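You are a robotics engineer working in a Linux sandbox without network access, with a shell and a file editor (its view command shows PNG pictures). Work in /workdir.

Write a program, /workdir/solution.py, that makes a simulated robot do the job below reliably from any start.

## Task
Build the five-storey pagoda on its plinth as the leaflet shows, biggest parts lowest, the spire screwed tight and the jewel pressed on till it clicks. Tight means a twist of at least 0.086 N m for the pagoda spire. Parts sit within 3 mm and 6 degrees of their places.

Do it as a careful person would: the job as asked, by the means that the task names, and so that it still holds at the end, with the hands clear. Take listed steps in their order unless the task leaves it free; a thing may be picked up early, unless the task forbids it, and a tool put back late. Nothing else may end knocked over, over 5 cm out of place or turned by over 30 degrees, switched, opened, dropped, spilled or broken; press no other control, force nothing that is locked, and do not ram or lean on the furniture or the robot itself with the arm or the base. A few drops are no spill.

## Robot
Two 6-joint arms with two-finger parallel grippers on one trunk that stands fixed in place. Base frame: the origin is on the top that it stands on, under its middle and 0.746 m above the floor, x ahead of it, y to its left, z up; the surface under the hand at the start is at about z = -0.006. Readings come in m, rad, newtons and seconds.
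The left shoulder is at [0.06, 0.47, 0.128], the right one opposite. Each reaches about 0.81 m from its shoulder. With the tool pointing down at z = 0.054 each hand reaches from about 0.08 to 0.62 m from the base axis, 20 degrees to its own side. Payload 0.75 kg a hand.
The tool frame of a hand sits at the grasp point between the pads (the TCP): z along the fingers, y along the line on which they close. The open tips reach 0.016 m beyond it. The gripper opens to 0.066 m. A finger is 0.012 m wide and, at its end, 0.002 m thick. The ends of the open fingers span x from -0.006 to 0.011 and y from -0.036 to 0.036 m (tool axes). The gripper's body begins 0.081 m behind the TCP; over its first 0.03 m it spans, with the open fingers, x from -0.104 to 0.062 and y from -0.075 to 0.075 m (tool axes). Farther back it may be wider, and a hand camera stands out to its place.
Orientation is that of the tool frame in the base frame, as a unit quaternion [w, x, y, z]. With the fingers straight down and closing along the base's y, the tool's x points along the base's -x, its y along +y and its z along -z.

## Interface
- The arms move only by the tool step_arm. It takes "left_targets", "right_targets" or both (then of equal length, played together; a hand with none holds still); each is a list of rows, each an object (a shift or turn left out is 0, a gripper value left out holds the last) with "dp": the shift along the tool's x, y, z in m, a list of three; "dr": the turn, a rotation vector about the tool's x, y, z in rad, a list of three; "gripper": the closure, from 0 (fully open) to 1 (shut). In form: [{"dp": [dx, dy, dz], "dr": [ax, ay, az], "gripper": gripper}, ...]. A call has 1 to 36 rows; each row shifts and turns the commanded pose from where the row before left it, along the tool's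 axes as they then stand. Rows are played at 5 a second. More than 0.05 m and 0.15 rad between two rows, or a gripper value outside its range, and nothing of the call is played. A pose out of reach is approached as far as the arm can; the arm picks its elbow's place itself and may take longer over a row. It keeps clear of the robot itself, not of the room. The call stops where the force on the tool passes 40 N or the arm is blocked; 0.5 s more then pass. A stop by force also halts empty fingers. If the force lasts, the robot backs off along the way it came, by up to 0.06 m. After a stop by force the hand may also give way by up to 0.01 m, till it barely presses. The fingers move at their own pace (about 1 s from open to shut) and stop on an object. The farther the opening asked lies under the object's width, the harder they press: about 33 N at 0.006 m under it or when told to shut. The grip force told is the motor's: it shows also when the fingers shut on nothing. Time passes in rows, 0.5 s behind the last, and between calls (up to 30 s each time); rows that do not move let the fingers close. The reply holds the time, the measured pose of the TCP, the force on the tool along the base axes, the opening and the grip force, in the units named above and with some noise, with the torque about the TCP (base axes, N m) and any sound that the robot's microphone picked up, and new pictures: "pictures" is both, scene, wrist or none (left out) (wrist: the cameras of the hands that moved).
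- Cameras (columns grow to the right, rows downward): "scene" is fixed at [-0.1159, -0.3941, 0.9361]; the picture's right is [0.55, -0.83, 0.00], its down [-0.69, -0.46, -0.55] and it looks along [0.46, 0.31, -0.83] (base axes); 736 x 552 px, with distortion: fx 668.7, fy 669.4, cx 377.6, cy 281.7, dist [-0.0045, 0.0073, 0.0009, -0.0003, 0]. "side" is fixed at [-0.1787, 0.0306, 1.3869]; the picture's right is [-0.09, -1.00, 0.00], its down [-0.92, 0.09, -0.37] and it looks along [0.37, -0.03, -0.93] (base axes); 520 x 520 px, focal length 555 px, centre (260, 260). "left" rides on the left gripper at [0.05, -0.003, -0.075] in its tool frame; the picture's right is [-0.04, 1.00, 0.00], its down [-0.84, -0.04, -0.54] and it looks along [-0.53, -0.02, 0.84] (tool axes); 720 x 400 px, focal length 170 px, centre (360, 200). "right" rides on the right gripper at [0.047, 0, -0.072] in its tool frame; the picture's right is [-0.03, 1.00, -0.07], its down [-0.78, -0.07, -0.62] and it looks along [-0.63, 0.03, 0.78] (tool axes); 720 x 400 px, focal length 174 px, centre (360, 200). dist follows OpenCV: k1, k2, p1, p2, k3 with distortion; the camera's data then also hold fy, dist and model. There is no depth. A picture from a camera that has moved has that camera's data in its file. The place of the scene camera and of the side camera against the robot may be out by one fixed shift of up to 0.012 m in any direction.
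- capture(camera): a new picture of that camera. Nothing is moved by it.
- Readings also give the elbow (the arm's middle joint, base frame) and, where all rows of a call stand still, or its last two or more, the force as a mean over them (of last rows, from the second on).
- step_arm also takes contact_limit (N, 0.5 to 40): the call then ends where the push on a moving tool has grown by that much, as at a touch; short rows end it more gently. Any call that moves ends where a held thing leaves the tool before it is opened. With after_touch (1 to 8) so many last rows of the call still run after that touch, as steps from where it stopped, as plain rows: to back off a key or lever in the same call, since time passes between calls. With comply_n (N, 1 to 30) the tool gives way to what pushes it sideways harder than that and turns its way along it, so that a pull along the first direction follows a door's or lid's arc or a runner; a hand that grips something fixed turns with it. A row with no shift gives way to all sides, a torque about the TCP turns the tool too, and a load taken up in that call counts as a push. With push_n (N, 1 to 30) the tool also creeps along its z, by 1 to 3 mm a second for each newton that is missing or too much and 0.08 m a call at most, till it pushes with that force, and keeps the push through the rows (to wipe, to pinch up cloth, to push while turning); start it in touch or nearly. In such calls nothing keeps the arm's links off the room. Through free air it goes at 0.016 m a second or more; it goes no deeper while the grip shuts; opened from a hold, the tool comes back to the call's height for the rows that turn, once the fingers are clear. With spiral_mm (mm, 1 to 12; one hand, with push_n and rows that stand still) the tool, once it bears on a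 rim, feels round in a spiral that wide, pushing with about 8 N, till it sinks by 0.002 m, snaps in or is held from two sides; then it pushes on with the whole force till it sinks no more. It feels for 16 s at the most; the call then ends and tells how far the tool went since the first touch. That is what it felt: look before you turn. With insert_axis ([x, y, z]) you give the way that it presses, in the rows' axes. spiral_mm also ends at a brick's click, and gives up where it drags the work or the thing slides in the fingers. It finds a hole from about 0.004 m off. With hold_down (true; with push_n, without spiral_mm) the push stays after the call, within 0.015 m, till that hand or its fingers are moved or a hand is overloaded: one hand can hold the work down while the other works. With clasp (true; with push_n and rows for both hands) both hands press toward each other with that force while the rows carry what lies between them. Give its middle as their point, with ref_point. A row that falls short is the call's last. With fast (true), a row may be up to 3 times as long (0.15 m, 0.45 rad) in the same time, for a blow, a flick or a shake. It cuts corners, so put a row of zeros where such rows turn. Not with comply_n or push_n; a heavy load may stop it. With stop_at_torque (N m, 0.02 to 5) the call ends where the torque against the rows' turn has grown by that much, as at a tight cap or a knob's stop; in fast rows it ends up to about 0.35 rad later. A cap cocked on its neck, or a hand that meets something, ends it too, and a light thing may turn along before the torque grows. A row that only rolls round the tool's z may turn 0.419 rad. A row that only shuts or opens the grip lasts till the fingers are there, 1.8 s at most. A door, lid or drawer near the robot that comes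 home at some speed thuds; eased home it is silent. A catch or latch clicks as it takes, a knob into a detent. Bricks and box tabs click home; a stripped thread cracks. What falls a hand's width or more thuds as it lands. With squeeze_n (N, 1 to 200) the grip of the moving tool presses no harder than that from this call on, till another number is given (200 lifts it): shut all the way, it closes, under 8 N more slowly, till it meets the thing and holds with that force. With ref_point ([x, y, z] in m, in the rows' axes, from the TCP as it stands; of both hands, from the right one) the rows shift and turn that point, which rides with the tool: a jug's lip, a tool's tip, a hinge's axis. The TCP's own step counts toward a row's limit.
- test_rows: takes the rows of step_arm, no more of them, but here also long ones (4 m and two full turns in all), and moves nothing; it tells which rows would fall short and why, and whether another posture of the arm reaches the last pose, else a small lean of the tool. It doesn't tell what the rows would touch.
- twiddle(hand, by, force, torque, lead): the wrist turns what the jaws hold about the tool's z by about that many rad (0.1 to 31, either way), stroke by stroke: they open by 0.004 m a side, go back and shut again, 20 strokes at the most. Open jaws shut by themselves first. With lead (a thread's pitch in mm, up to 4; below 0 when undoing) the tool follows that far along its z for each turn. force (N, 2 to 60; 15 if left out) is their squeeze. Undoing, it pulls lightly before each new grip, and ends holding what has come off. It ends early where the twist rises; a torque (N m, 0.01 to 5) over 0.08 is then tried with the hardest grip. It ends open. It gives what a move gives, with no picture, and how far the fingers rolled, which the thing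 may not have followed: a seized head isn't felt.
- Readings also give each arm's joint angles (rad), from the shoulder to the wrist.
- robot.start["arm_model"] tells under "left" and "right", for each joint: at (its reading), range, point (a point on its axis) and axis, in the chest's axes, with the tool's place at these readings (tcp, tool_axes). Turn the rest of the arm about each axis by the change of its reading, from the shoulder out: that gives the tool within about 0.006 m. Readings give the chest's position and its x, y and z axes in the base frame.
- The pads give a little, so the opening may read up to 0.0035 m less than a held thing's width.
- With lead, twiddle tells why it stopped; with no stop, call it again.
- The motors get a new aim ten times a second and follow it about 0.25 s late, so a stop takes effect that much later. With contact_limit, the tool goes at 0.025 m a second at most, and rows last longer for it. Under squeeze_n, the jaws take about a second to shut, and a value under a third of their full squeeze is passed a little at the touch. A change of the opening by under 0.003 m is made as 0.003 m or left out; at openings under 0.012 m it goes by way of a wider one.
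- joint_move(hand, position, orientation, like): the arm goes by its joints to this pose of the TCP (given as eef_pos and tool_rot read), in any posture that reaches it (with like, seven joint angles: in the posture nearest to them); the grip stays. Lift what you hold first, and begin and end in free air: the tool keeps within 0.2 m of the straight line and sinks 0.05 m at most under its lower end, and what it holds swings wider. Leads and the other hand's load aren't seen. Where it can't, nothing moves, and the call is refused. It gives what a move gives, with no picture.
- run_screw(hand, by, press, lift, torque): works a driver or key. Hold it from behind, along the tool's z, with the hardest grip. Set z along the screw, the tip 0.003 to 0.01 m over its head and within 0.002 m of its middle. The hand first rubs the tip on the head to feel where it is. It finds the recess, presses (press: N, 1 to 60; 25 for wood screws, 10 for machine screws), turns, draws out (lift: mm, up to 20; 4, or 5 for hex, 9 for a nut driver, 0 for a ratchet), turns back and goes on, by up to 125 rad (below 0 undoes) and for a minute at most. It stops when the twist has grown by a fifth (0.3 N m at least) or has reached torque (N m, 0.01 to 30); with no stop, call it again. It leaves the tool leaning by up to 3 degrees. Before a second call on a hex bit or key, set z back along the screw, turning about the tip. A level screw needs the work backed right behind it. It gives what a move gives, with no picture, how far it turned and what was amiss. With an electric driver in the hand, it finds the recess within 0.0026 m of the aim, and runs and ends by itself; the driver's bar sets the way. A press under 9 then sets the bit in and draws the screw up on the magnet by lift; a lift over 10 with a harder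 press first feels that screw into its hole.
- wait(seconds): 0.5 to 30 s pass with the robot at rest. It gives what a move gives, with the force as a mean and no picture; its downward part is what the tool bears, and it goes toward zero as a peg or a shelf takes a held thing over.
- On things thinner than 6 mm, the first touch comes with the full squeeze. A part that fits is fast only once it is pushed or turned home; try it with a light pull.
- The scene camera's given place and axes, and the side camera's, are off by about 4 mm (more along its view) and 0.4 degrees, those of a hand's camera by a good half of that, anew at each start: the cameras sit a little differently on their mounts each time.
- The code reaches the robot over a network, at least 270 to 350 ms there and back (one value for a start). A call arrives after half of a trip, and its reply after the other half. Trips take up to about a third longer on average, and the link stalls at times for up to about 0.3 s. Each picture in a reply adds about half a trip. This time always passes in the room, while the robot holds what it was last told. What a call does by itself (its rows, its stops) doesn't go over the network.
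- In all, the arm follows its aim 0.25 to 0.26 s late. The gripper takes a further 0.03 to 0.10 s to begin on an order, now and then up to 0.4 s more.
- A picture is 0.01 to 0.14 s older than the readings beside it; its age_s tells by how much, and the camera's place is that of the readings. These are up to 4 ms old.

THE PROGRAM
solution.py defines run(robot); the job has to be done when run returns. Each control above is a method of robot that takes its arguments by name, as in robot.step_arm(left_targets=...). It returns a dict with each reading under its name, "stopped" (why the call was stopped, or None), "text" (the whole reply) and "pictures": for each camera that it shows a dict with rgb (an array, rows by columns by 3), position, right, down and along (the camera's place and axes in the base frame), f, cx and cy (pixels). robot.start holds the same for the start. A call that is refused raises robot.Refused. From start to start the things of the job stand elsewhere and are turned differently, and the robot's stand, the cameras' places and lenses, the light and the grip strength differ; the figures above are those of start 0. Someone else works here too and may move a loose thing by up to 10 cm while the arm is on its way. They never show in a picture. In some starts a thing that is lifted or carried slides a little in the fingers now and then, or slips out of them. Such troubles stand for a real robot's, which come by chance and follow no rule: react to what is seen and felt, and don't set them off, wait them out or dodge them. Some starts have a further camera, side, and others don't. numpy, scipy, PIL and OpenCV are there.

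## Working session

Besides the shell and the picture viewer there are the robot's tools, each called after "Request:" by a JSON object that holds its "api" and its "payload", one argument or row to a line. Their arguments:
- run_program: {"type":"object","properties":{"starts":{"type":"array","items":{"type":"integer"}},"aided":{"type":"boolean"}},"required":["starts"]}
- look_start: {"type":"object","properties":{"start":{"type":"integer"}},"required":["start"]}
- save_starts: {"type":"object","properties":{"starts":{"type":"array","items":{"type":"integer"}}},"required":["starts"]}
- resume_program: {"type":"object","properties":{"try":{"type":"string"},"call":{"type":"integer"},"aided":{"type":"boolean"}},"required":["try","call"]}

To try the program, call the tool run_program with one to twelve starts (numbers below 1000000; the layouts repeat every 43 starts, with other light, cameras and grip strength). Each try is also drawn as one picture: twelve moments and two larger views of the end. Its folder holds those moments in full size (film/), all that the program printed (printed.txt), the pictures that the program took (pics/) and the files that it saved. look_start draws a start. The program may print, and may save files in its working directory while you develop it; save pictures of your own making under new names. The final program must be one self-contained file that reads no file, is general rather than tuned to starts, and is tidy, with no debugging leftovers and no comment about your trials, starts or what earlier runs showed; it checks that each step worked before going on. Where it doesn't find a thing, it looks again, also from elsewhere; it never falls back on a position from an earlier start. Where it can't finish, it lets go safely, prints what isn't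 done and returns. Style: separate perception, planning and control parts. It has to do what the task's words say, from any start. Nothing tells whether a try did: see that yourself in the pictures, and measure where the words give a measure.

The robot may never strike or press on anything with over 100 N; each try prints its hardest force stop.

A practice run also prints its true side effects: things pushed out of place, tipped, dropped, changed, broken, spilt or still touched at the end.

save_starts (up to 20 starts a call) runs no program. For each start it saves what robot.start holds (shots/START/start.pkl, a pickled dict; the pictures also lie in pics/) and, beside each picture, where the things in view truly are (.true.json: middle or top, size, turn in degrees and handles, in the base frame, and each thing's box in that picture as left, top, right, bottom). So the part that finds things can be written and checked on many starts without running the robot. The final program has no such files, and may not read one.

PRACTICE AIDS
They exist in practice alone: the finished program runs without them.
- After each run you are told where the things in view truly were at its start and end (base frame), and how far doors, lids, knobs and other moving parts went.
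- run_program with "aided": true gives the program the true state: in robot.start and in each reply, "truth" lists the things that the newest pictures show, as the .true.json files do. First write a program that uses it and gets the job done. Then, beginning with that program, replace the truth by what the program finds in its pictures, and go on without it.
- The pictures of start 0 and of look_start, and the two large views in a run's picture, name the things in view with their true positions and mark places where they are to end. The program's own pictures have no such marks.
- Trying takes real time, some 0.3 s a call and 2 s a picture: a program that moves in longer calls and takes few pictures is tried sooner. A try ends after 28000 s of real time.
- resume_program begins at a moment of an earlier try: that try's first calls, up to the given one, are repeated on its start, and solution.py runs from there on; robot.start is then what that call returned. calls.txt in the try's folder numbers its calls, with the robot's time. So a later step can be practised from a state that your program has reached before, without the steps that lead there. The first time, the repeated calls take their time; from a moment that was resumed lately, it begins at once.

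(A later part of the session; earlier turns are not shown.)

Request:
{"api": "run_program", "payload": {
  "starts": [417,423,424,425,426,427,428,429,430,431,432,433],
  "aided": true
}}

```text
start 417: the program ran to its end; ended at 2069 s after 987 calls; force stops 0; side effects: none; picture: runs/057_start417/film.png
truly, at the start (base frame, m): pagoda plinth middle [0.378, 0.052, 0.009], turned 12.0 degrees; biggest pagoda storey middle [0.27, -0.206, 0.031], turned -67.0 degrees; biggest pagoda roof middle [0.338, 0.421, 0.011], turned -60.0 degrees; big pagoda storey middle [0.395, -0.281, 0.027], turned -79.0 degrees; big pagoda roof middle [0.361, 0.271, 0.011], turned 100.0 degrees; medium pagoda storey middle [0.228, -0.129, 0.027], turned -126.0 degrees; medium pagoda roof middle [0.244, 0.19, 0.011], turned -72.0 degrees; small pagoda storey middle [0.33, -0.081, 0.027], turned 91.0 degrees; small pagoda roof middle [0.205, 0.347, 0.011], turned 103.0 degrees; smallest pagoda storey middle [0.355, -0.193, 0.028], turned -75.0 degrees; smallest pagoda roof middle [0.422, -0.099, 0.011], turned -96.0 degrees; pagoda spire middle [0.545, -0.271, 0.003], turned 94.0 degrees; spire jewel middle [0.252, -0.314, 0.011], turned 2.0 degrees; storey board middle [0.346, -0.184, 0.002], turned -84.0 degrees; pagoda leaflet middle [0.603, 0.1, 0.126], turned -81.0 degrees; roof board middle [0.303, 0.285, -0.003], turned -82.0 degrees
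truly, at the end (base frame, m): pagoda plinth middle [0.378, 0.052, 0.009], turned 12.0 degrees; biggest pagoda storey middle [0.378, 0.052, 0.045], turned -80.0 degrees; biggest pagoda roof middle [0.378, 0.051, 0.055], turned -170.0 degrees; big pagoda storey middle [0.378, 0.052, 0.09], turned -80.0 degrees; big pagoda roof middle [0.378, 0.052, 0.096], turned 9.0 degrees; medium pagoda storey middle [0.378, 0.052, 0.131], turned -170.0 degrees; medium pagoda roof middle [0.378, 0.052, 0.138], turned -79.0 degrees; small pagoda storey middle [0.378, 0.053, 0.173], turned 99.0 degrees; small pagoda roof middle [0.378, 0.052, 0.179], turned -171.0 degrees; smallest pagoda storey middle [0.378, 0.052, 0.216], turned -81.0 degrees; smallest pagoda roof middle [0.378, 0.052, 0.221], turned -79.0 degrees; pagoda spire middle [0.378, 0.052, 0.267], turned -36.0 degrees; spire jewel middle [0.252, -0.315, 0.011], turned 2.0 degrees; roof board middle [0.303, 0.285, -0.003], turned -82.0 degrees; storey board middle [0.346, -0.184, 0.002], turned -84.0 degrees
235 ying to put the small storey on: the small storey is not where it was.
385 e smallest roof on: the smallest roof wasn't seen to sit on the tower.
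407 Trying to put the spire on: the tower is not where it was.
615 Trying to put the jewel on: the fingers didn't get down to the jewel.
662 Trying to put the jewel on: the fingers didn't get down to the jewel.
717 Trying to put the jewel on: the fingers didn't get down to the jewel.
764 Trying to put the jewel on: the fingers didn't get down to the jewel.
814 Trying to put the jewel on: the fingers didn't get down to the jewel.
860 Trying to put the jewel on: the fingers didn't get down to the jewel.
902 Trying to put the jewel on: the fingers didn't get down to the jewel.
949 Trying to put the jewel on: the fingers didn't get down to the jewel.
984 Trying to put the jewel on: the jewel is not where it was.
987  put the jewel on; press the jewel till it clicks; inspect the pagoda.
987 calls 42 min cpu 150 s 257 MB

start 423: the program ran to its end; ended at 1478 s after 570 calls; force stops 0; side effects: none; picture: runs/057_start423/film.png
truly, at the start (base frame, m): pagoda plinth middle [0.249, 0.074, 0.005], turned 76.0 degrees; biggest pagoda storey middle [0.052, -0.154, 0.023], turned -171.0 degrees; biggest pagoda roof middle [0.403, 0.343, 0.008], turned 84.0 degrees; big pagoda storey middle [0.314, -0.26, 0.02], turned 25.0 degrees; big pagoda roof middle [0.238, 0.233, 0.008], turned -103.0 degrees; medium pagoda storey middle [0.112, -0.092, 0.022], turned 45.0 degrees; medium pagoda roof middle [0.365, 0.211, 0.008], turned 70.0 degrees; small pagoda storey middle [0.172, -0.158, 0.022], turned 172.0 degrees; small pagoda roof middle [0.252, -0.127, 0.007], turned 7.0 degrees; smallest pagoda storey middle [0.177, -0.226, 0.023], turned -95.0 degrees; smallest pagoda roof middle [0.207, 0.378, 0.008], turned -43.0 degrees; pagoda spire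 middle [0.136, -0.323, 0.006], turned -175.0 degrees; spire jewel middle [0.019, -0.289, -0.003], turned 125.0 degrees; pagoda leaflet middle [0.509, -0.031, 0.123], turned -104.0 degrees; roof board middle [0.321, 0.294, -0.005], turned -105.0 degrees; storey board middle [0.187, -0.195, -0.002], turned -101.0 degrees
truly, at the end (base frame, m): pagoda plinth middle [0.249, 0.074, 0.005], turned 76.0 degrees; biggest pagoda storey middle [0.249, 0.074, 0.038], turned 165.0 degrees; biggest pagoda roof middle [0.249, 0.074, 0.048], turned -14.0 degrees; big pagoda storey middle [0.249, 0.074, 0.081], turned 166.0 degrees; big pagoda roof middle [0.249, 0.074, 0.087], turned 168.0 degrees; medium pagoda storey middle [0.249, 0.074, 0.12], turned 78.0 degrees; medium pagoda roof middle [0.249, 0.074, 0.126], turned -13.0 degrees; small pagoda storey middle [0.25, 0.074, 0.158], turned 167.0 degrees; small pagoda roof middle [0.25, 0.074, 0.165], turned 77.0 degrees; smallest pagoda storey middle [0.25, 0.074, 0.199], turned -13.0 degrees; smallest pagoda roof middle [0.25, 0.074, 0.203], turned -104.0 degrees; pagoda spire middle [0.25, 0.074, 0.247], turned 103.0 degrees; spire jewel middle [0.25, 0.074, 0.283], turned -134.0 degrees; roof board middle [0.321, 0.294, -0.005], turned -105.0 degrees; storey board middle [0.187, -0.195, -0.002], turned -101.0 degrees
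262 Trying to put the small roof on: the small roof is not where it was.
387 Trying to put the spire on: the spire slipped out of the fingers.
570 The pagoda is built.
570 calls 37 min cpu 72 s 250 MB

start 424: the program ran to its end; ended at 1580 s after 671 calls; force stops 0; side effects: none; picture: runs/057_start424/film.png
truly, at the start (base frame, m): pagoda plinth middle [0.303, 0.002, 0.005], turned -14.0 degrees; biggest pagoda storey middle [0.077, -0.191, 0.023], turned -145.0 degrees; biggest pagoda roof middle [0.433, 0.28, 0.007], turned 172.0 degrees; big pagoda storey middle [0.094, -0.332, 0.021], turned 151.0 degrees; big pagoda roof middle [0.366, 0.142, 0.007], turned 172.0 degrees; medium pagoda storey middle [0.302, -0.304, 0.021], turned 133.0 degrees; medium pagoda roof middle [0.298, 0.344, 0.007], turned 163.0 degrees; small pagoda storey middle [0.16, -0.227, 0.021], turned -167.0 degrees; small pagoda roof middle [0.257, 0.187, 0.007], turned 171.0 degrees; smallest pagoda storey middle [0.234, -0.241, 0.023], turned 28.0 degrees; smallest pagoda roof middle [0.307, -0.194, 0.007], turned -127.0 degrees; pagoda spire middle [0.256, -0.372, 0.006], turned 107.0 degrees; spire jewel middle [0.015, -0.327, -0.003], turned -15.0 degrees; pagoda leaflet middle [0.527, -0.061, 0.123], turned -107.0 degrees; roof board middle [0.344, 0.245, -0.006], turned -107.0 degrees; storey board middle [0.208, -0.249, -0.002], turned -101.0 degrees
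truly, at the end (base frame, m): pagoda plinth middle [0.303, 0.002, 0.005], turned -14.0 degrees; biggest pagoda storey middle [0.303, 0.002, 0.038], turned 165.0 degrees; biggest pagoda roof middle [0.304, 0.002, 0.048], turned 75.0 degrees; big pagoda storey middle [0.304, 0.002, 0.081], turned 165.0 degrees; big pagoda roof middle [0.304, 0.002, 0.087], turned 75.0 degrees; medium pagoda storey middle [0.304, 0.002, 0.12], turned 165.0 degrees; medium pagoda roof middle [0.304, 0.002, 0.126], turned -106.0 degrees; small pagoda storey middle [0.304, 0.003, 0.16], turned -104.0 degrees; small pagoda roof middle [0.304, 0.003, 0.166], turned 76.0 degrees; smallest pagoda storey middle [0.304, 0.003, 0.2], turned -14.0 degrees; smallest pagoda roof middle [0.304, 0.003, 0.205], turned 166.0 degrees; pagoda spire middle [0.304, 0.003, 0.249], turned -34.0 degrees; spire jewel middle [0.304, 0.003, 0.285], turned -90.0 degrees; roof board middle [0.344, 0.245, -0.006], turned -107.0 degrees; storey board middle [0.208, -0.249, -0.002], turned -101.0 degrees
671 The pagoda is built.
671 calls 39 min cpu 70 s 252 MB

start 425: the program ran to its end; ended at 1568 s after 614 calls; force stops 0; side effects: none; picture: runs/057_start425/film.png
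truly, at the start (base frame, m): pagoda plinth middle [0.312, 0.071, 0.005], turned -100.0 degrees; biggest pagoda storey middle [0.276, -0.243, 0.026], turned 96.0 degrees; biggest pagoda roof middle [0.321, 0.259, 0.009], turned 91.0 degrees; big pagoda storey middle [0.408, -0.27, 0.022], turned -163.0 degrees; big pagoda roof middle [0.45, 0.205, 0.009], turned 91.0 degrees; medium pagoda storey middle [0.211, -0.141, 0.019], turned 147.0 degrees; medium pagoda roof middle [0.446, 0.398, 0.009], turned -51.0 degrees; small pagoda storey middle [0.312, -0.163, 0.022], turned -170.0 degrees; small pagoda roof middle [0.332, -0.046, 0.008], turned 79.0 degrees; smallest pagoda storey middle [0.359, -0.218, 0.023], turned 70.0 degrees; smallest pagoda roof middle [0.317, 0.393, 0.009], turned -141.0 degrees; pagoda spire middle [0.489, -0.107, 0.006], turned -74.0 degrees; spire jewel middle [0.182, -0.285, -0.003], turned -95.0 degrees; storey board middle [0.355, -0.163, -0.002], turned -93.0 degrees; roof board middle [0.387, 0.327, -0.005], turned -88.0 degrees; pagoda leaflet middle [0.64, 0.06, 0.124], turned -91.0 degrees
truly, at the end (base frame, m): pagoda plinth middle [0.312, 0.071, 0.005], turned -100.0 degrees; biggest pagoda storey middle [0.312, 0.071, 0.039], turned 80.0 degrees; biggest pagoda roof middle [0.313, 0.071, 0.048], turned -10.0 degrees; big pagoda storey middle [0.313, 0.071, 0.081], turned -100.0 degrees; big pagoda roof middle [0.313, 0.071, 0.087], turned -10.0 degrees; medium pagoda storey middle [0.313, 0.071, 0.12], turned 80.0 degrees; medium pagoda roof middle [0.313, 0.071, 0.126], turned 169.0 degrees; small pagoda storey middle [0.313, 0.071, 0.158], turned 170.0 degrees; small pagoda roof middle [0.313, 0.071, 0.164], turned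 79.0 degrees; smallest pagoda storey middle [0.313, 0.072, 0.198], turned 170.0 degrees; smallest pagoda roof middle [0.313, 0.072, 0.203], turned 170.0 degrees; pagoda spire middle [0.313, 0.072, 0.246], turned -5.0 degrees; spire jewel middle [0.313, 0.072, 0.282], turned -66.0 degrees; roof board middle [0.387, 0.327, -0.005], turned -88.0 degrees; storey board middle [0.355, -0.163, -0.002], turned -93.0 degrees
50 Trying to put the biggest storey on: the tower is not where it was.
82 Trying to put the biggest storey on: the tower is not where it was.
614 The pagoda is built.
614 calls 36 min cpu 67 s 253 MB

start 426: the program ran to its end; ended at 1655 s after 670 calls; force stops 0; side effects: none; picture: runs/057_start426/film.png
truly, at the start (base frame, m): pagoda plinth middle [0.244, 0.046, 0.008], turned -174.0 degrees; biggest pagoda storey middle [0.129, -0.214, 0.025], turned 165.0 degrees; biggest pagoda roof middle [0.266, 0.2, 0.01], turned 83.0 degrees; big pagoda storey middle [0.381, -0.298, 0.025], turned 169.0 degrees; big pagoda roof middle [0.41, 0.192, 0.01], turned -173.0 degrees; medium pagoda storey middle [0.18, -0.142, 0.025], turned 109.0 degrees; medium pagoda roof middle [0.407, 0.326, 0.01], turned -175.0 degrees; small pagoda storey middle [0.274, -0.1, 0.025], turned -47.0 degrees; small pagoda roof middle [0.267, 0.358, 0.01], turned 82.0 degrees; smallest pagoda storey middle [0.272, -0.266, 0.026], turned 111.0 degrees; smallest pagoda roof middle [0.36, -0.136, 0.01], turned -94.0 degrees; pagoda spire middle [0.266, -0.342, 0.006], turned -151.0 degrees; spire jewel middle [0.071, -0.323, 0.0], turned -37.0 degrees; pagoda leaflet middle [0.576, -0.03, 0.126], turned -100.0 degrees; storey board middle [0.286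, -0.193, 0.001], turned -101.0 degrees; roof board middle [0.355, 0.274, -0.003], turned -101.0 degrees
truly, at the end (base frame, m): pagoda plinth middle [0.244, 0.046, 0.008], turned -174.0 degrees; biggest pagoda storey middle [0.244, 0.046, 0.041], turned -175.0 degrees; biggest pagoda roof middle [0.244, 0.046, 0.051], turned 4.0 degrees; big pagoda storey middle [0.244, 0.046, 0.084], turned -86.0 degrees; big pagoda roof middle [0.244, 0.046, 0.09], turned -178.0 degrees; medium pagoda storey middle [0.244, 0.046, 0.123], turned -175.0 degrees; medium pagoda roof middle [0.244, 0.046, 0.129], turned 94.0 degrees; small pagoda storey middle [0.244, 0.046, 0.162], turned 5.0 degrees; small pagoda roof middle [0.244, 0.046, 0.168], turned 4.0 degrees; smallest pagoda storey middle [0.244, 0.046, 0.202], turned -175.0 degrees; smallest pagoda roof middle [0.244, 0.046, 0.206], turned -86.0 degrees; pagoda spire middle [0.244, 0.047, 0.25], turned -106.0 degrees; spire jewel middle [0.244, 0.047, 0.286], turned -127.0 degrees; roof board middle [0.355, 0.274, -0.003], turned -101.0 degrees; storey board middle [0.286, -0.193, 0.001], turned -101.0 degrees
341 ut the smallest roof on: the smallest roof slipped out of the fingers.
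670 The pagoda is built.
670 calls 38 min cpu 84 s 267 MB

start 427: the program ran to its end; ended at 1480 s after 603 calls; force stops 0; side effects: none; picture: runs/057_start427/film.png
truly, at the start (base frame, m): pagoda plinth middle [0.357, 0.037, 0.008], turned 117.0 degrees; biggest pagoda storey middle [0.177, -0.19, 0.03], turned -123.0 degrees; biggest pagoda roof middle [0.3, 0.235, 0.011], turned 89.0 degrees; big pagoda storey middle [0.205, -0.344, 0.024], turned -157.0 degrees; big pagoda roof middle [0.463, 0.358, 0.011], turned 5.0 degrees; medium pagoda storey middle [0.217, -0.056, 0.026], turned -123.0 degrees; medium pagoda roof middle [0.445, 0.212, 0.011], turned 3.0 degrees; small pagoda storey middle [0.301, -0.123, 0.026], turned 58.0 degrees; small pagoda roof middle [0.294, 0.371, 0.011], turned 96.0 degrees; smallest pagoda storey middle [0.342, -0.279, 0.028], turned -137.0 degrees; smallest pagoda roof middle [0.404, -0.114, 0.011], turned -117.0 degrees; pagoda spire middle [0.298, -0.322, 0.01], turned 96.0 degrees; spire jewel middle [0.136, -0.303, 0.008], turned -173.0 degrees; storey board middle [0.292, -0.2, 0.001], turned -103.0 degrees; pagoda leaflet middle [0.602, -0.004, 0.126], turned -99.0 degrees; roof board middle [0.394, 0.281, -0.003], turned -103.0 degrees
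truly, at the end (base frame, m): pagoda plinth middle [0.357, 0.037, 0.008], turned 117.0 degrees; biggest pagoda storey middle [0.357, 0.037, 0.044], turned -154.0 degrees; biggest pagoda roof middle [0.357, 0.037, 0.054], turned 26.0 degrees; big pagoda storey middle [0.357, 0.037, 0.089], turned 24.0 degrees; big pagoda roof middle [0.357, 0.037, 0.096], turned -66.0 degrees; medium pagoda storey middle [0.357, 0.037, 0.13], turned -155.0 degrees; medium pagoda roof middle [0.357, 0.037, 0.137], turned 22.0 degrees; small pagoda storey middle [0.357, 0.037, 0.172], turned -64.0 degrees; small pagoda roof middle [0.357, 0.037, 0.178], turned 25.0 degrees; smallest pagoda storey middle [0.357, 0.037, 0.214], turned -66.0 degrees; smallest pagoda roof middle [0.357, 0.037, 0.219], turned -153.0 degrees; pagoda spire middle [0.357, 0.037, 0.265], turned 86.0 degrees; spire jewel middle [0.357, 0.037, 0.304], turned -135.0 degrees; roof board middle [0.394, 0.281, -0.003], turned -103.0 degrees; storey board middle [0.291, -0.2, 0.001], turned -103.0 degrees
375 allest roof on: the smallest roof can't go on the tower as it is held.
603 The pagoda is built.
603 calls 34 min cpu 63 s 251 MB

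start 428: the program ran to its end; ended at 1255 s after 520 calls; force stops 0; side effects: none; picture: runs/057_start428/film.png
truly, at the start (base frame, m): pagoda plinth middle [0.35, -0.022, 0.006], turned -124.0 degrees; biggest pagoda storey middle [0.258, -0.283, 0.027], turned 149.0 degrees; biggest pagoda roof middle [0.325, 0.354, 0.009], turned 47.0 degrees; big pagoda storey middle [0.527, -0.345, 0.023], turned -1.0 degrees; big pagoda roof middle [0.391, 0.155, 0.009], turned -102.0 degrees; medium pagoda storey middle [0.458, -0.347, 0.023], turned 76.0 degrees; medium pagoda roof middle [0.251, 0.127, 0.009], turned 173.0 degrees; small pagoda storey middle [0.333, -0.184, 0.023], turned -121.0 degrees; small pagoda roof middle [0.195, 0.279, 0.009], turned 64.0 degrees; smallest pagoda storey middle [0.331, -0.278, 0.024], turned 63.0 degrees; smallest pagoda roof middle [0.431, -0.201, 0.008], turned -3.0 degrees; pagoda spire middle [0.544, -0.291, 0.003], turned -68.0 degrees; spire jewel middle [0.234, -0.397, -0.002], turned 83.0 degrees; roof board middle [0.303, 0.225, -0.005], turned -83.0 degrees; storey board middle [0.385, -0.273, -0.001], turned -75.0 degrees
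truly, at the end (base frame, m): pagoda plinth middle [0.35, -0.022, 0.006], turned -124.0 degrees; biggest pagoda storey middle [0.35, -0.021, 0.04], turned 146.0 degrees; biggest pagoda roof middle [0.351, -0.022, 0.049], turned 56.0 degrees; big pagoda storey middle [0.351, -0.021, 0.083], turned 56.0 degrees; big pagoda roof middle [0.351, -0.022, 0.089], turned -124.0 degrees; medium pagoda storey middle [0.351, -0.021, 0.122], turned 56.0 degrees; medium pagoda roof middle [0.351, -0.021, 0.128], turned -124.0 degrees; small pagoda storey middle [0.352, -0.021, 0.161], turned -124.0 degrees; small pagoda roof middle [0.352, -0.021, 0.167], turned -34.0 degrees; smallest pagoda storey middle [0.352, -0.021, 0.201], turned 55.0 degrees; smallest pagoda roof middle [0.352, -0.022, 0.206], turned 55.0 degrees; pagoda spire middle [0.544, -0.291, 0.003], turned -68.0 degrees; spire jewel middle [0.234, -0.397, -0.002], turned 83.0 degrees; storey board middle [0.385, -0.273, -0.001], turned -75.0 degrees; roof board middle [0.303, 0.225, -0.005], turned -83.0 degrees
312 g to put the small roof on: the small roof slipped out of the fingers.
437 Trying to put the spire on: the fingers can't get at the spire.
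447 Trying to put the spire on: the fingers can't get at the spire.
457 Trying to put the spire on: the fingers can't get at the spire.
467 Trying to put the spire on: the fingers can't get at the spire.
477 Trying to put the spire on: the fingers can't get at the spire.
487 Trying to put the spire on: the fingers can't get at the spire.
497 Trying to put the spire on: the fingers can't get at the spire.
507 Trying to put the spire on: the fingers can't get at the spire.
517 Trying to put the spire on: the fingers can't get at the spire.
520  put the jewel on; press the jewel till it clicks; inspect the pagoda.
520 calls 21 min cpu 80 s 268 MB

start 429: the program ran to its end; ended at 1521 s after 638 calls; force stops 0; side effects: none; picture: runs/057_start429/film.png
truly, at the start (base frame, m): pagoda plinth middle [0.24, 0.093, 0.011], turned 74.0 degrees; biggest pagoda storey middle [0.417, -0.197, 0.032], turned 96.0 degrees; biggest pagoda roof middle [0.427, 0.378, 0.013], turned -21.0 degrees; big pagoda storey middle [0.202, -0.184, 0.028], turned 67.0 degrees; big pagoda roof middle [0.25, 0.269, 0.013], turned -24.0 degrees; medium pagoda storey middle [0.209, -0.088, 0.028], turned 90.0 degrees; medium pagoda roof middle [0.371, 0.215, 0.013], turned 61.0 degrees; small pagoda storey middle [0.307, -0.05, 0.028], turned 66.0 degrees; small pagoda roof middle [0.278, 0.435, 0.013], turned -83.0 degrees; smallest pagoda storey middle [0.283, -0.146, 0.03], turned 8.0 degrees; smallest pagoda roof middle [0.39, -0.073, 0.013], turned 90.0 degrees; pagoda spire middle [0.387, -0.263, 0.012], turned 116.0 degrees; spire jewel middle [0.137, -0.266, 0.003], turned 0.0 degrees; storey board middle [0.312, -0.161, 0.004], turned -93.0 degrees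; pagoda leaflet middle [0.59, 0.076, 0.128], turned -94.0 degrees; roof board middle [0.348, 0.319, 0.0], turned -112.0 degrees
truly, at the end (base frame, m): pagoda plinth middle [0.24, 0.093, 0.011], turned 74.0 degrees; biggest pagoda storey middle [0.24, 0.093, 0.046], turned 163.0 degrees; biggest pagoda roof middle [0.24, 0.093, 0.056], turned -17.0 degrees; big pagoda storey middle [0.24, 0.093, 0.091], turned 73.0 degrees; big pagoda roof middle [0.24, 0.093, 0.097], turned -16.0 degrees; medium pagoda storey middle [0.24, 0.093, 0.131], turned 74.0 degrees; medium pagoda roof middle [0.24, 0.092, 0.138], turned -18.0 degrees; small pagoda storey middle [0.24, 0.093, 0.172], turned -18.0 degrees; small pagoda roof middle [0.24, 0.093, 0.178], turned -108.0 degrees; smallest pagoda storey middle [0.24, 0.093, 0.214], turned 72.0 degrees; smallest pagoda roof middle [0.24, 0.093, 0.219], turned 72.0 degrees; pagoda spire middle [0.24, 0.093, 0.265], turned 15.0 degrees; spire jewel middle [0.24, 0.093, 0.303], turned -96.0 degrees; roof board middle [0.348, 0.319, 0.0], turned -112.0 degrees; storey board middle [0.312, -0.161, 0.004], turned -93.0 degrees
140 Trying to put the big roof on: the big roof is not where it was.
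156 Trying to put the big roof on: the big roof is not where it was.
178 rying to put the big roof on: the big roof slipped out of the fingers.
638 The pagoda is built.
638 calls 36 min cpu 83 s 250 MB

start 430: the program ran to its end; ended at 1421 s after 567 calls; force stops 0; side effects: none; picture: runs/057_start430/film.png
truly, at the start (base frame, m): pagoda plinth middle [0.313, -0.065, 0.008], turned -89.0 degrees; biggest pagoda storey middle [0.258, -0.268, 0.028], turned -180.0 degrees; biggest pagoda roof middle [0.491, 0.251, 0.011], turned -149.0 degrees; big pagoda storey middle [0.357, -0.465, 0.022], turned -6.0 degrees; big pagoda roof middle [0.453, 0.076, 0.011], turned 79.0 degrees; medium pagoda storey middle [0.229, -0.181, 0.025], turned -161.0 degrees; medium pagoda roof middle [0.328, 0.123, 0.011], turned 92.0 degrees; small pagoda storey middle [0.301, -0.364, 0.025], turned -31.0 degrees; small pagoda roof middle [0.342, 0.278, 0.011], turned -4.0 degrees; smallest pagoda storey middle [0.322, -0.23, 0.026], turned -98.0 degrees; smallest pagoda roof middle [0.398, -0.247, 0.01], turned 67.0 degrees; pagoda spire middle [0.41, -0.352, 0.009], turned -177.0 degrees; spire jewel middle [0.208, -0.381, 0.01], turned 172.0 degrees; storey board middle [0.319, -0.31, 0.001], turned -99.0 degrees; roof board middle [0.404, 0.175, -0.002], turned -103.0 degrees; pagoda leaflet middle [0.607, -0.155, 0.126], turned -102.0 degrees
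truly, at the end (base frame, m): pagoda plinth middle [0.313, -0.065, 0.008], turned -89.0 degrees; biggest pagoda storey middle [0.313, -0.065, 0.041], turned -89.0 degrees; biggest pagoda roof middle [0.313, -0.065, 0.051], turned -179.0 degrees; big pagoda storey middle [0.313, -0.065, 0.084], turned 91.0 degrees; big pagoda roof middle [0.313, -0.065, 0.09], turned -1.0 degrees; medium pagoda storey middle [0.313, -0.065, 0.123], turned -88.0 degrees; medium pagoda roof middle [0.313, -0.065, 0.129], turned 4.0 degrees; small pagoda storey middle [0.313, -0.065, 0.162], turned 2.0 degrees; small pagoda roof middle [0.313, -0.065, 0.168], turned 3.0 degrees; smallest pagoda storey middle [0.313, -0.065, 0.202], turned 2.0 degrees; smallest pagoda roof middle [0.313, -0.065, 0.207], turned 91.0 degrees; pagoda spire middle [0.313, -0.065, 0.25], turned -97.0 degrees; spire jewel middle [0.313, -0.065, 0.286], turned -21.0 degrees; storey board middle [0.319, -0.31, 0.001], turned -99.0 degrees; roof board middle [0.404, 0.175, -0.002], turned -103.0 degrees
567 The pagoda is built.
567 calls 37 min cpu 69 s 253 MB

start 431: the program ran to its end; ended at 1407 s after 588 calls; force stops 0; side effects: none; picture: runs/057_start431/film.png
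truly, at the start (base frame, m): pagoda plinth middle [0.317, 0.02, 0.012], turned 87.0 degrees; biggest pagoda storey middle [0.223, -0.207, 0.032], turned -62.0 degrees; biggest pagoda roof middle [0.399, 0.385, 0.015], turned -51.0 degrees; big pagoda storey middle [0.453, -0.253, 0.029], turned 26.0 degrees; big pagoda roof middle [0.276, 0.2, 0.015], turned 92.0 degrees; medium pagoda storey middle [0.258, -0.126, 0.029], turned -87.0 degrees; medium pagoda roof middle [0.411, 0.199, 0.015], turned 166.0 degrees; small pagoda storey middle [0.341, -0.294, 0.029], turned 42.0 degrees; small pagoda roof middle [0.183, 0.353, 0.013], turned 30.0 degrees; smallest pagoda storey middle [0.288, -0.316, 0.03], turned 75.0 degrees; smallest pagoda roof middle [0.391, -0.147, 0.014], turned 20.0 degrees; pagoda spire middle [0.355, -0.365, 0.006], turned -77.0 degrees; spire jewel middle [0.219, -0.37, 0.004], turned 94.0 degrees; storey board middle [0.334, -0.208, 0.005], turned -91.0 degrees; pagoda leaflet middle [0.599, 0.014, 0.13], turned -90.0 degrees; roof board middle [0.341, 0.283, 0.002], turned -91.0 degrees
truly, at the end (base frame, m): pagoda plinth middle [0.317, 0.02, 0.012], turned 87.0 degrees; biggest pagoda storey middle [0.317, 0.02, 0.046], turned -5.0 degrees; biggest pagoda roof middle [0.317, 0.02, 0.055], turned -95.0 degrees; big pagoda storey middle [0.317, 0.02, 0.088], turned 85.0 degrees; big pagoda roof middle [0.317, 0.02, 0.094], turned -7.0 degrees; medium pagoda storey middle [0.317, 0.02, 0.127], turned -93.0 degrees; medium pagoda roof middle [0.317, 0.02, 0.133], turned 86.0 degrees; small pagoda storey middle [0.317, 0.019, 0.166], turned 88.0 degrees; small pagoda roof middle [0.316, 0.02, 0.172], turned -93.0 degrees; smallest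 pagoda storey middle [0.317, 0.019, 0.207], turned 177.0 degrees; smallest pagoda roof middle [0.317, 0.02, 0.211], turned -4.0 degrees; pagoda spire middle [0.317, 0.019, 0.255], turned 110.0 degrees; spire jewel middle [0.317, 0.019, 0.291], turned 130.0 degrees; roof board middle [0.341, 0.283, 0.002], turned -91.0 degrees; storey board middle [0.334, -0.208, 0.005], turned -91.0 degrees
588 The pagoda is built.
588 calls 34 min cpu 67 s 259 MB

start 432: the program ran to its end; ended at 1430 s after 585 calls; force stops 0; side effects: none; picture: runs/057_start432/film.png
truly, at the start (base frame, m): pagoda plinth middle [0.194, 0.084, 0.005], turned 147.0 degrees; biggest pagoda storey middle [0.123, -0.126, 0.026], turned 92.0 degrees; biggest pagoda roof middle [0.401, 0.386, 0.007], turned -78.0 degrees; big pagoda storey middle [0.309, -0.217, 0.022], turned 112.0 degrees; big pagoda roof middle [0.249, 0.27, 0.007], turned 163.0 degrees; medium pagoda storey middle [0.121, -0.055, 0.022], turned -107.0 degrees; medium pagoda roof middle [0.366, 0.218, 0.007], turned -16.0 degrees; small pagoda storey middle [0.237, -0.186, 0.022], turned 82.0 degrees; small pagoda roof middle [0.266, -0.106, 0.007], turned 67.0 degrees; smallest pagoda storey middle [0.143, -0.217, 0.023], turned 105.0 degrees; smallest pagoda roof middle [0.269, 0.414, 0.007], turned -170.0 degrees; pagoda spire middle [0.129, -0.283, 0.007], turned -10.0 degrees; spire jewel middle [0.057, -0.265, 0.005], turned -31.0 degrees; pagoda leaflet middle [0.519, 0.002, 0.123], turned -99.0 degrees; storey board middle [0.197, -0.165, -0.002], turned -105.0 degrees; roof board middle [0.321, 0.328, -0.006], turned -100.0 degrees
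truly, at the end (base frame, m): pagoda plinth middle [0.194, 0.084, 0.005], turned 147.0 degrees; biggest pagoda storey middle [0.194, 0.084, 0.039], turned 56.0 degrees; biggest pagoda roof middle [0.194, 0.084, 0.049], turned -125.0 degrees; big pagoda storey middle [0.194, 0.084, 0.083], turned 145.0 degrees; big pagoda roof middle [0.194, 0.084, 0.089], turned 145.0 degrees; medium pagoda storey middle [0.194, 0.084, 0.122], turned -33.0 degrees; medium pagoda roof middle [0.194, 0.084, 0.128], turned -31.0 degrees; small pagoda storey middle [0.194, 0.084, 0.162], turned 57.0 degrees; small pagoda roof middle [0.194, 0.085, 0.168], turned -33.0 degrees; smallest pagoda storey middle [0.194, 0.084, 0.203], turned -34.0 degrees; smallest pagoda roof middle [0.194, 0.084, 0.208], turned 145.0 degrees; pagoda spire middle [0.194, 0.084, 0.252], turned 68.0 degrees; spire jewel middle [0.194, 0.084, 0.289], turned -65.0 degrees; roof board middle [0.321, 0.328, -0.006], turned -100.0 degrees; storey board middle [0.197, -0.165, -0.002], turned -105.0 degrees
585 The pagoda is built.
585 calls 39 min cpu 71 s 256 MB

start 433: the program ran to its end; ended at 1402 s after 566 calls; force stops 0; side effects: none; picture: runs/057_start433/film.png
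truly, at the start (base frame, m): pagoda plinth middle [0.239, 0.046, 0.014], turned 8.0 degrees; biggest pagoda storey middle [0.351, -0.27, 0.035], turned -166.0 degrees; biggest pagoda roof middle [0.457, 0.355, 0.016], turned -79.0 degrees; big pagoda storey middle [0.425, -0.353, 0.031], turned 46.0 degrees; big pagoda roof middle [0.278, 0.202, 0.016], turned 85.0 degrees; medium pagoda storey middle [0.18, -0.103, 0.027], turned 87.0 degrees; medium pagoda roof middle [0.413, 0.191, 0.016], turned -8.0 degrees; small pagoda storey middle [0.243, -0.312, 0.031], turned -39.0 degrees; small pagoda roof middle [0.269, 0.362, 0.016], turned 48.0 degrees; smallest pagoda storey middle [0.296, -0.153, 0.033], turned 112.0 degrees; smallest pagoda roof middle [0.4, -0.169, 0.016], turned -105.0 degrees; pagoda spire middle [0.37, -0.377, 0.015], turned -172.0 degrees; spire jewel middle [0.153, -0.322, 0.006], turned 86.0 degrees; pagoda leaflet middle [0.598, -0.005, 0.132], turned -92.0 degrees; roof board middle [0.354, 0.273, 0.003], turned -97.0 degrees; storey board middle [0.325, -0.238, 0.007], turned -92.0 degrees
truly, at the end (base frame, m): pagoda plinth middle [0.239, 0.046, 0.014], turned 8.0 degrees; biggest pagoda storey middle [0.239, 0.046, 0.048], turned -83.0 degrees; biggest pagoda roof middle [0.239, 0.047, 0.058], turned -174.0 degrees; big pagoda storey middle [0.239, 0.047, 0.091], turned 96.0 degrees; big pagoda roof middle [0.239, 0.047, 0.098], turned 8.0 degrees; medium pagoda storey middle [0.239, 0.047, 0.131], turned 98.0 degrees; medium pagoda roof middle [0.239, 0.046, 0.137], turned 8.0 degrees; small pagoda storey middle [0.239, 0.047, 0.171], turned 7.0 degrees; small pagoda roof middle [0.239, 0.047, 0.177], turned 7.0 degrees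; smallest pagoda storey middle [0.239, 0.047, 0.212], turned 97.0 degrees; smallest pagoda roof middle [0.239, 0.047, 0.216], turned 7.0 degrees; pagoda spire middle [0.239, 0.047, 0.261], turned 71.0 degrees; spire jewel middle [0.239, 0.047, 0.298], turned -56.0 degrees; roof board middle [0.354, 0.273, 0.003], turned -97.0 degrees; storey board middle [0.325, -0.238, 0.007], turned -92.0 degrees
536 Trying to put the jewel on: the jewel wasn't seen to sit on the tower.
566 The pagoda is built.
566 calls 35 min cpu 64 s 251 MB
```

```bash
cd /workdir; ls; wc -l src/*.py; ls runs | tail -15
```

```text
__pycache__
build.sh
dev
pics
runs
shots
solution.py
src
start0
tools_sheet.py
view
   110 src/00_geometry.py
   193 src/10_shapes.py
   184 src/20_vision.py
    68 src/25_arm.py
   295 src/30_estimate.py
   261 src/35_sight.py
   131 src/40_plan.py
   254 src/45_grips.py
   273 src/50_control.py
   505 src/60_job.py
  2274 total
056_start421
056_start422
056_start423
057_start417
057_start423
057_start424
057_start425
057_start426
057_start427
057_start428
057_start429
057_start430
057_start431
057_start432
057_start433
```

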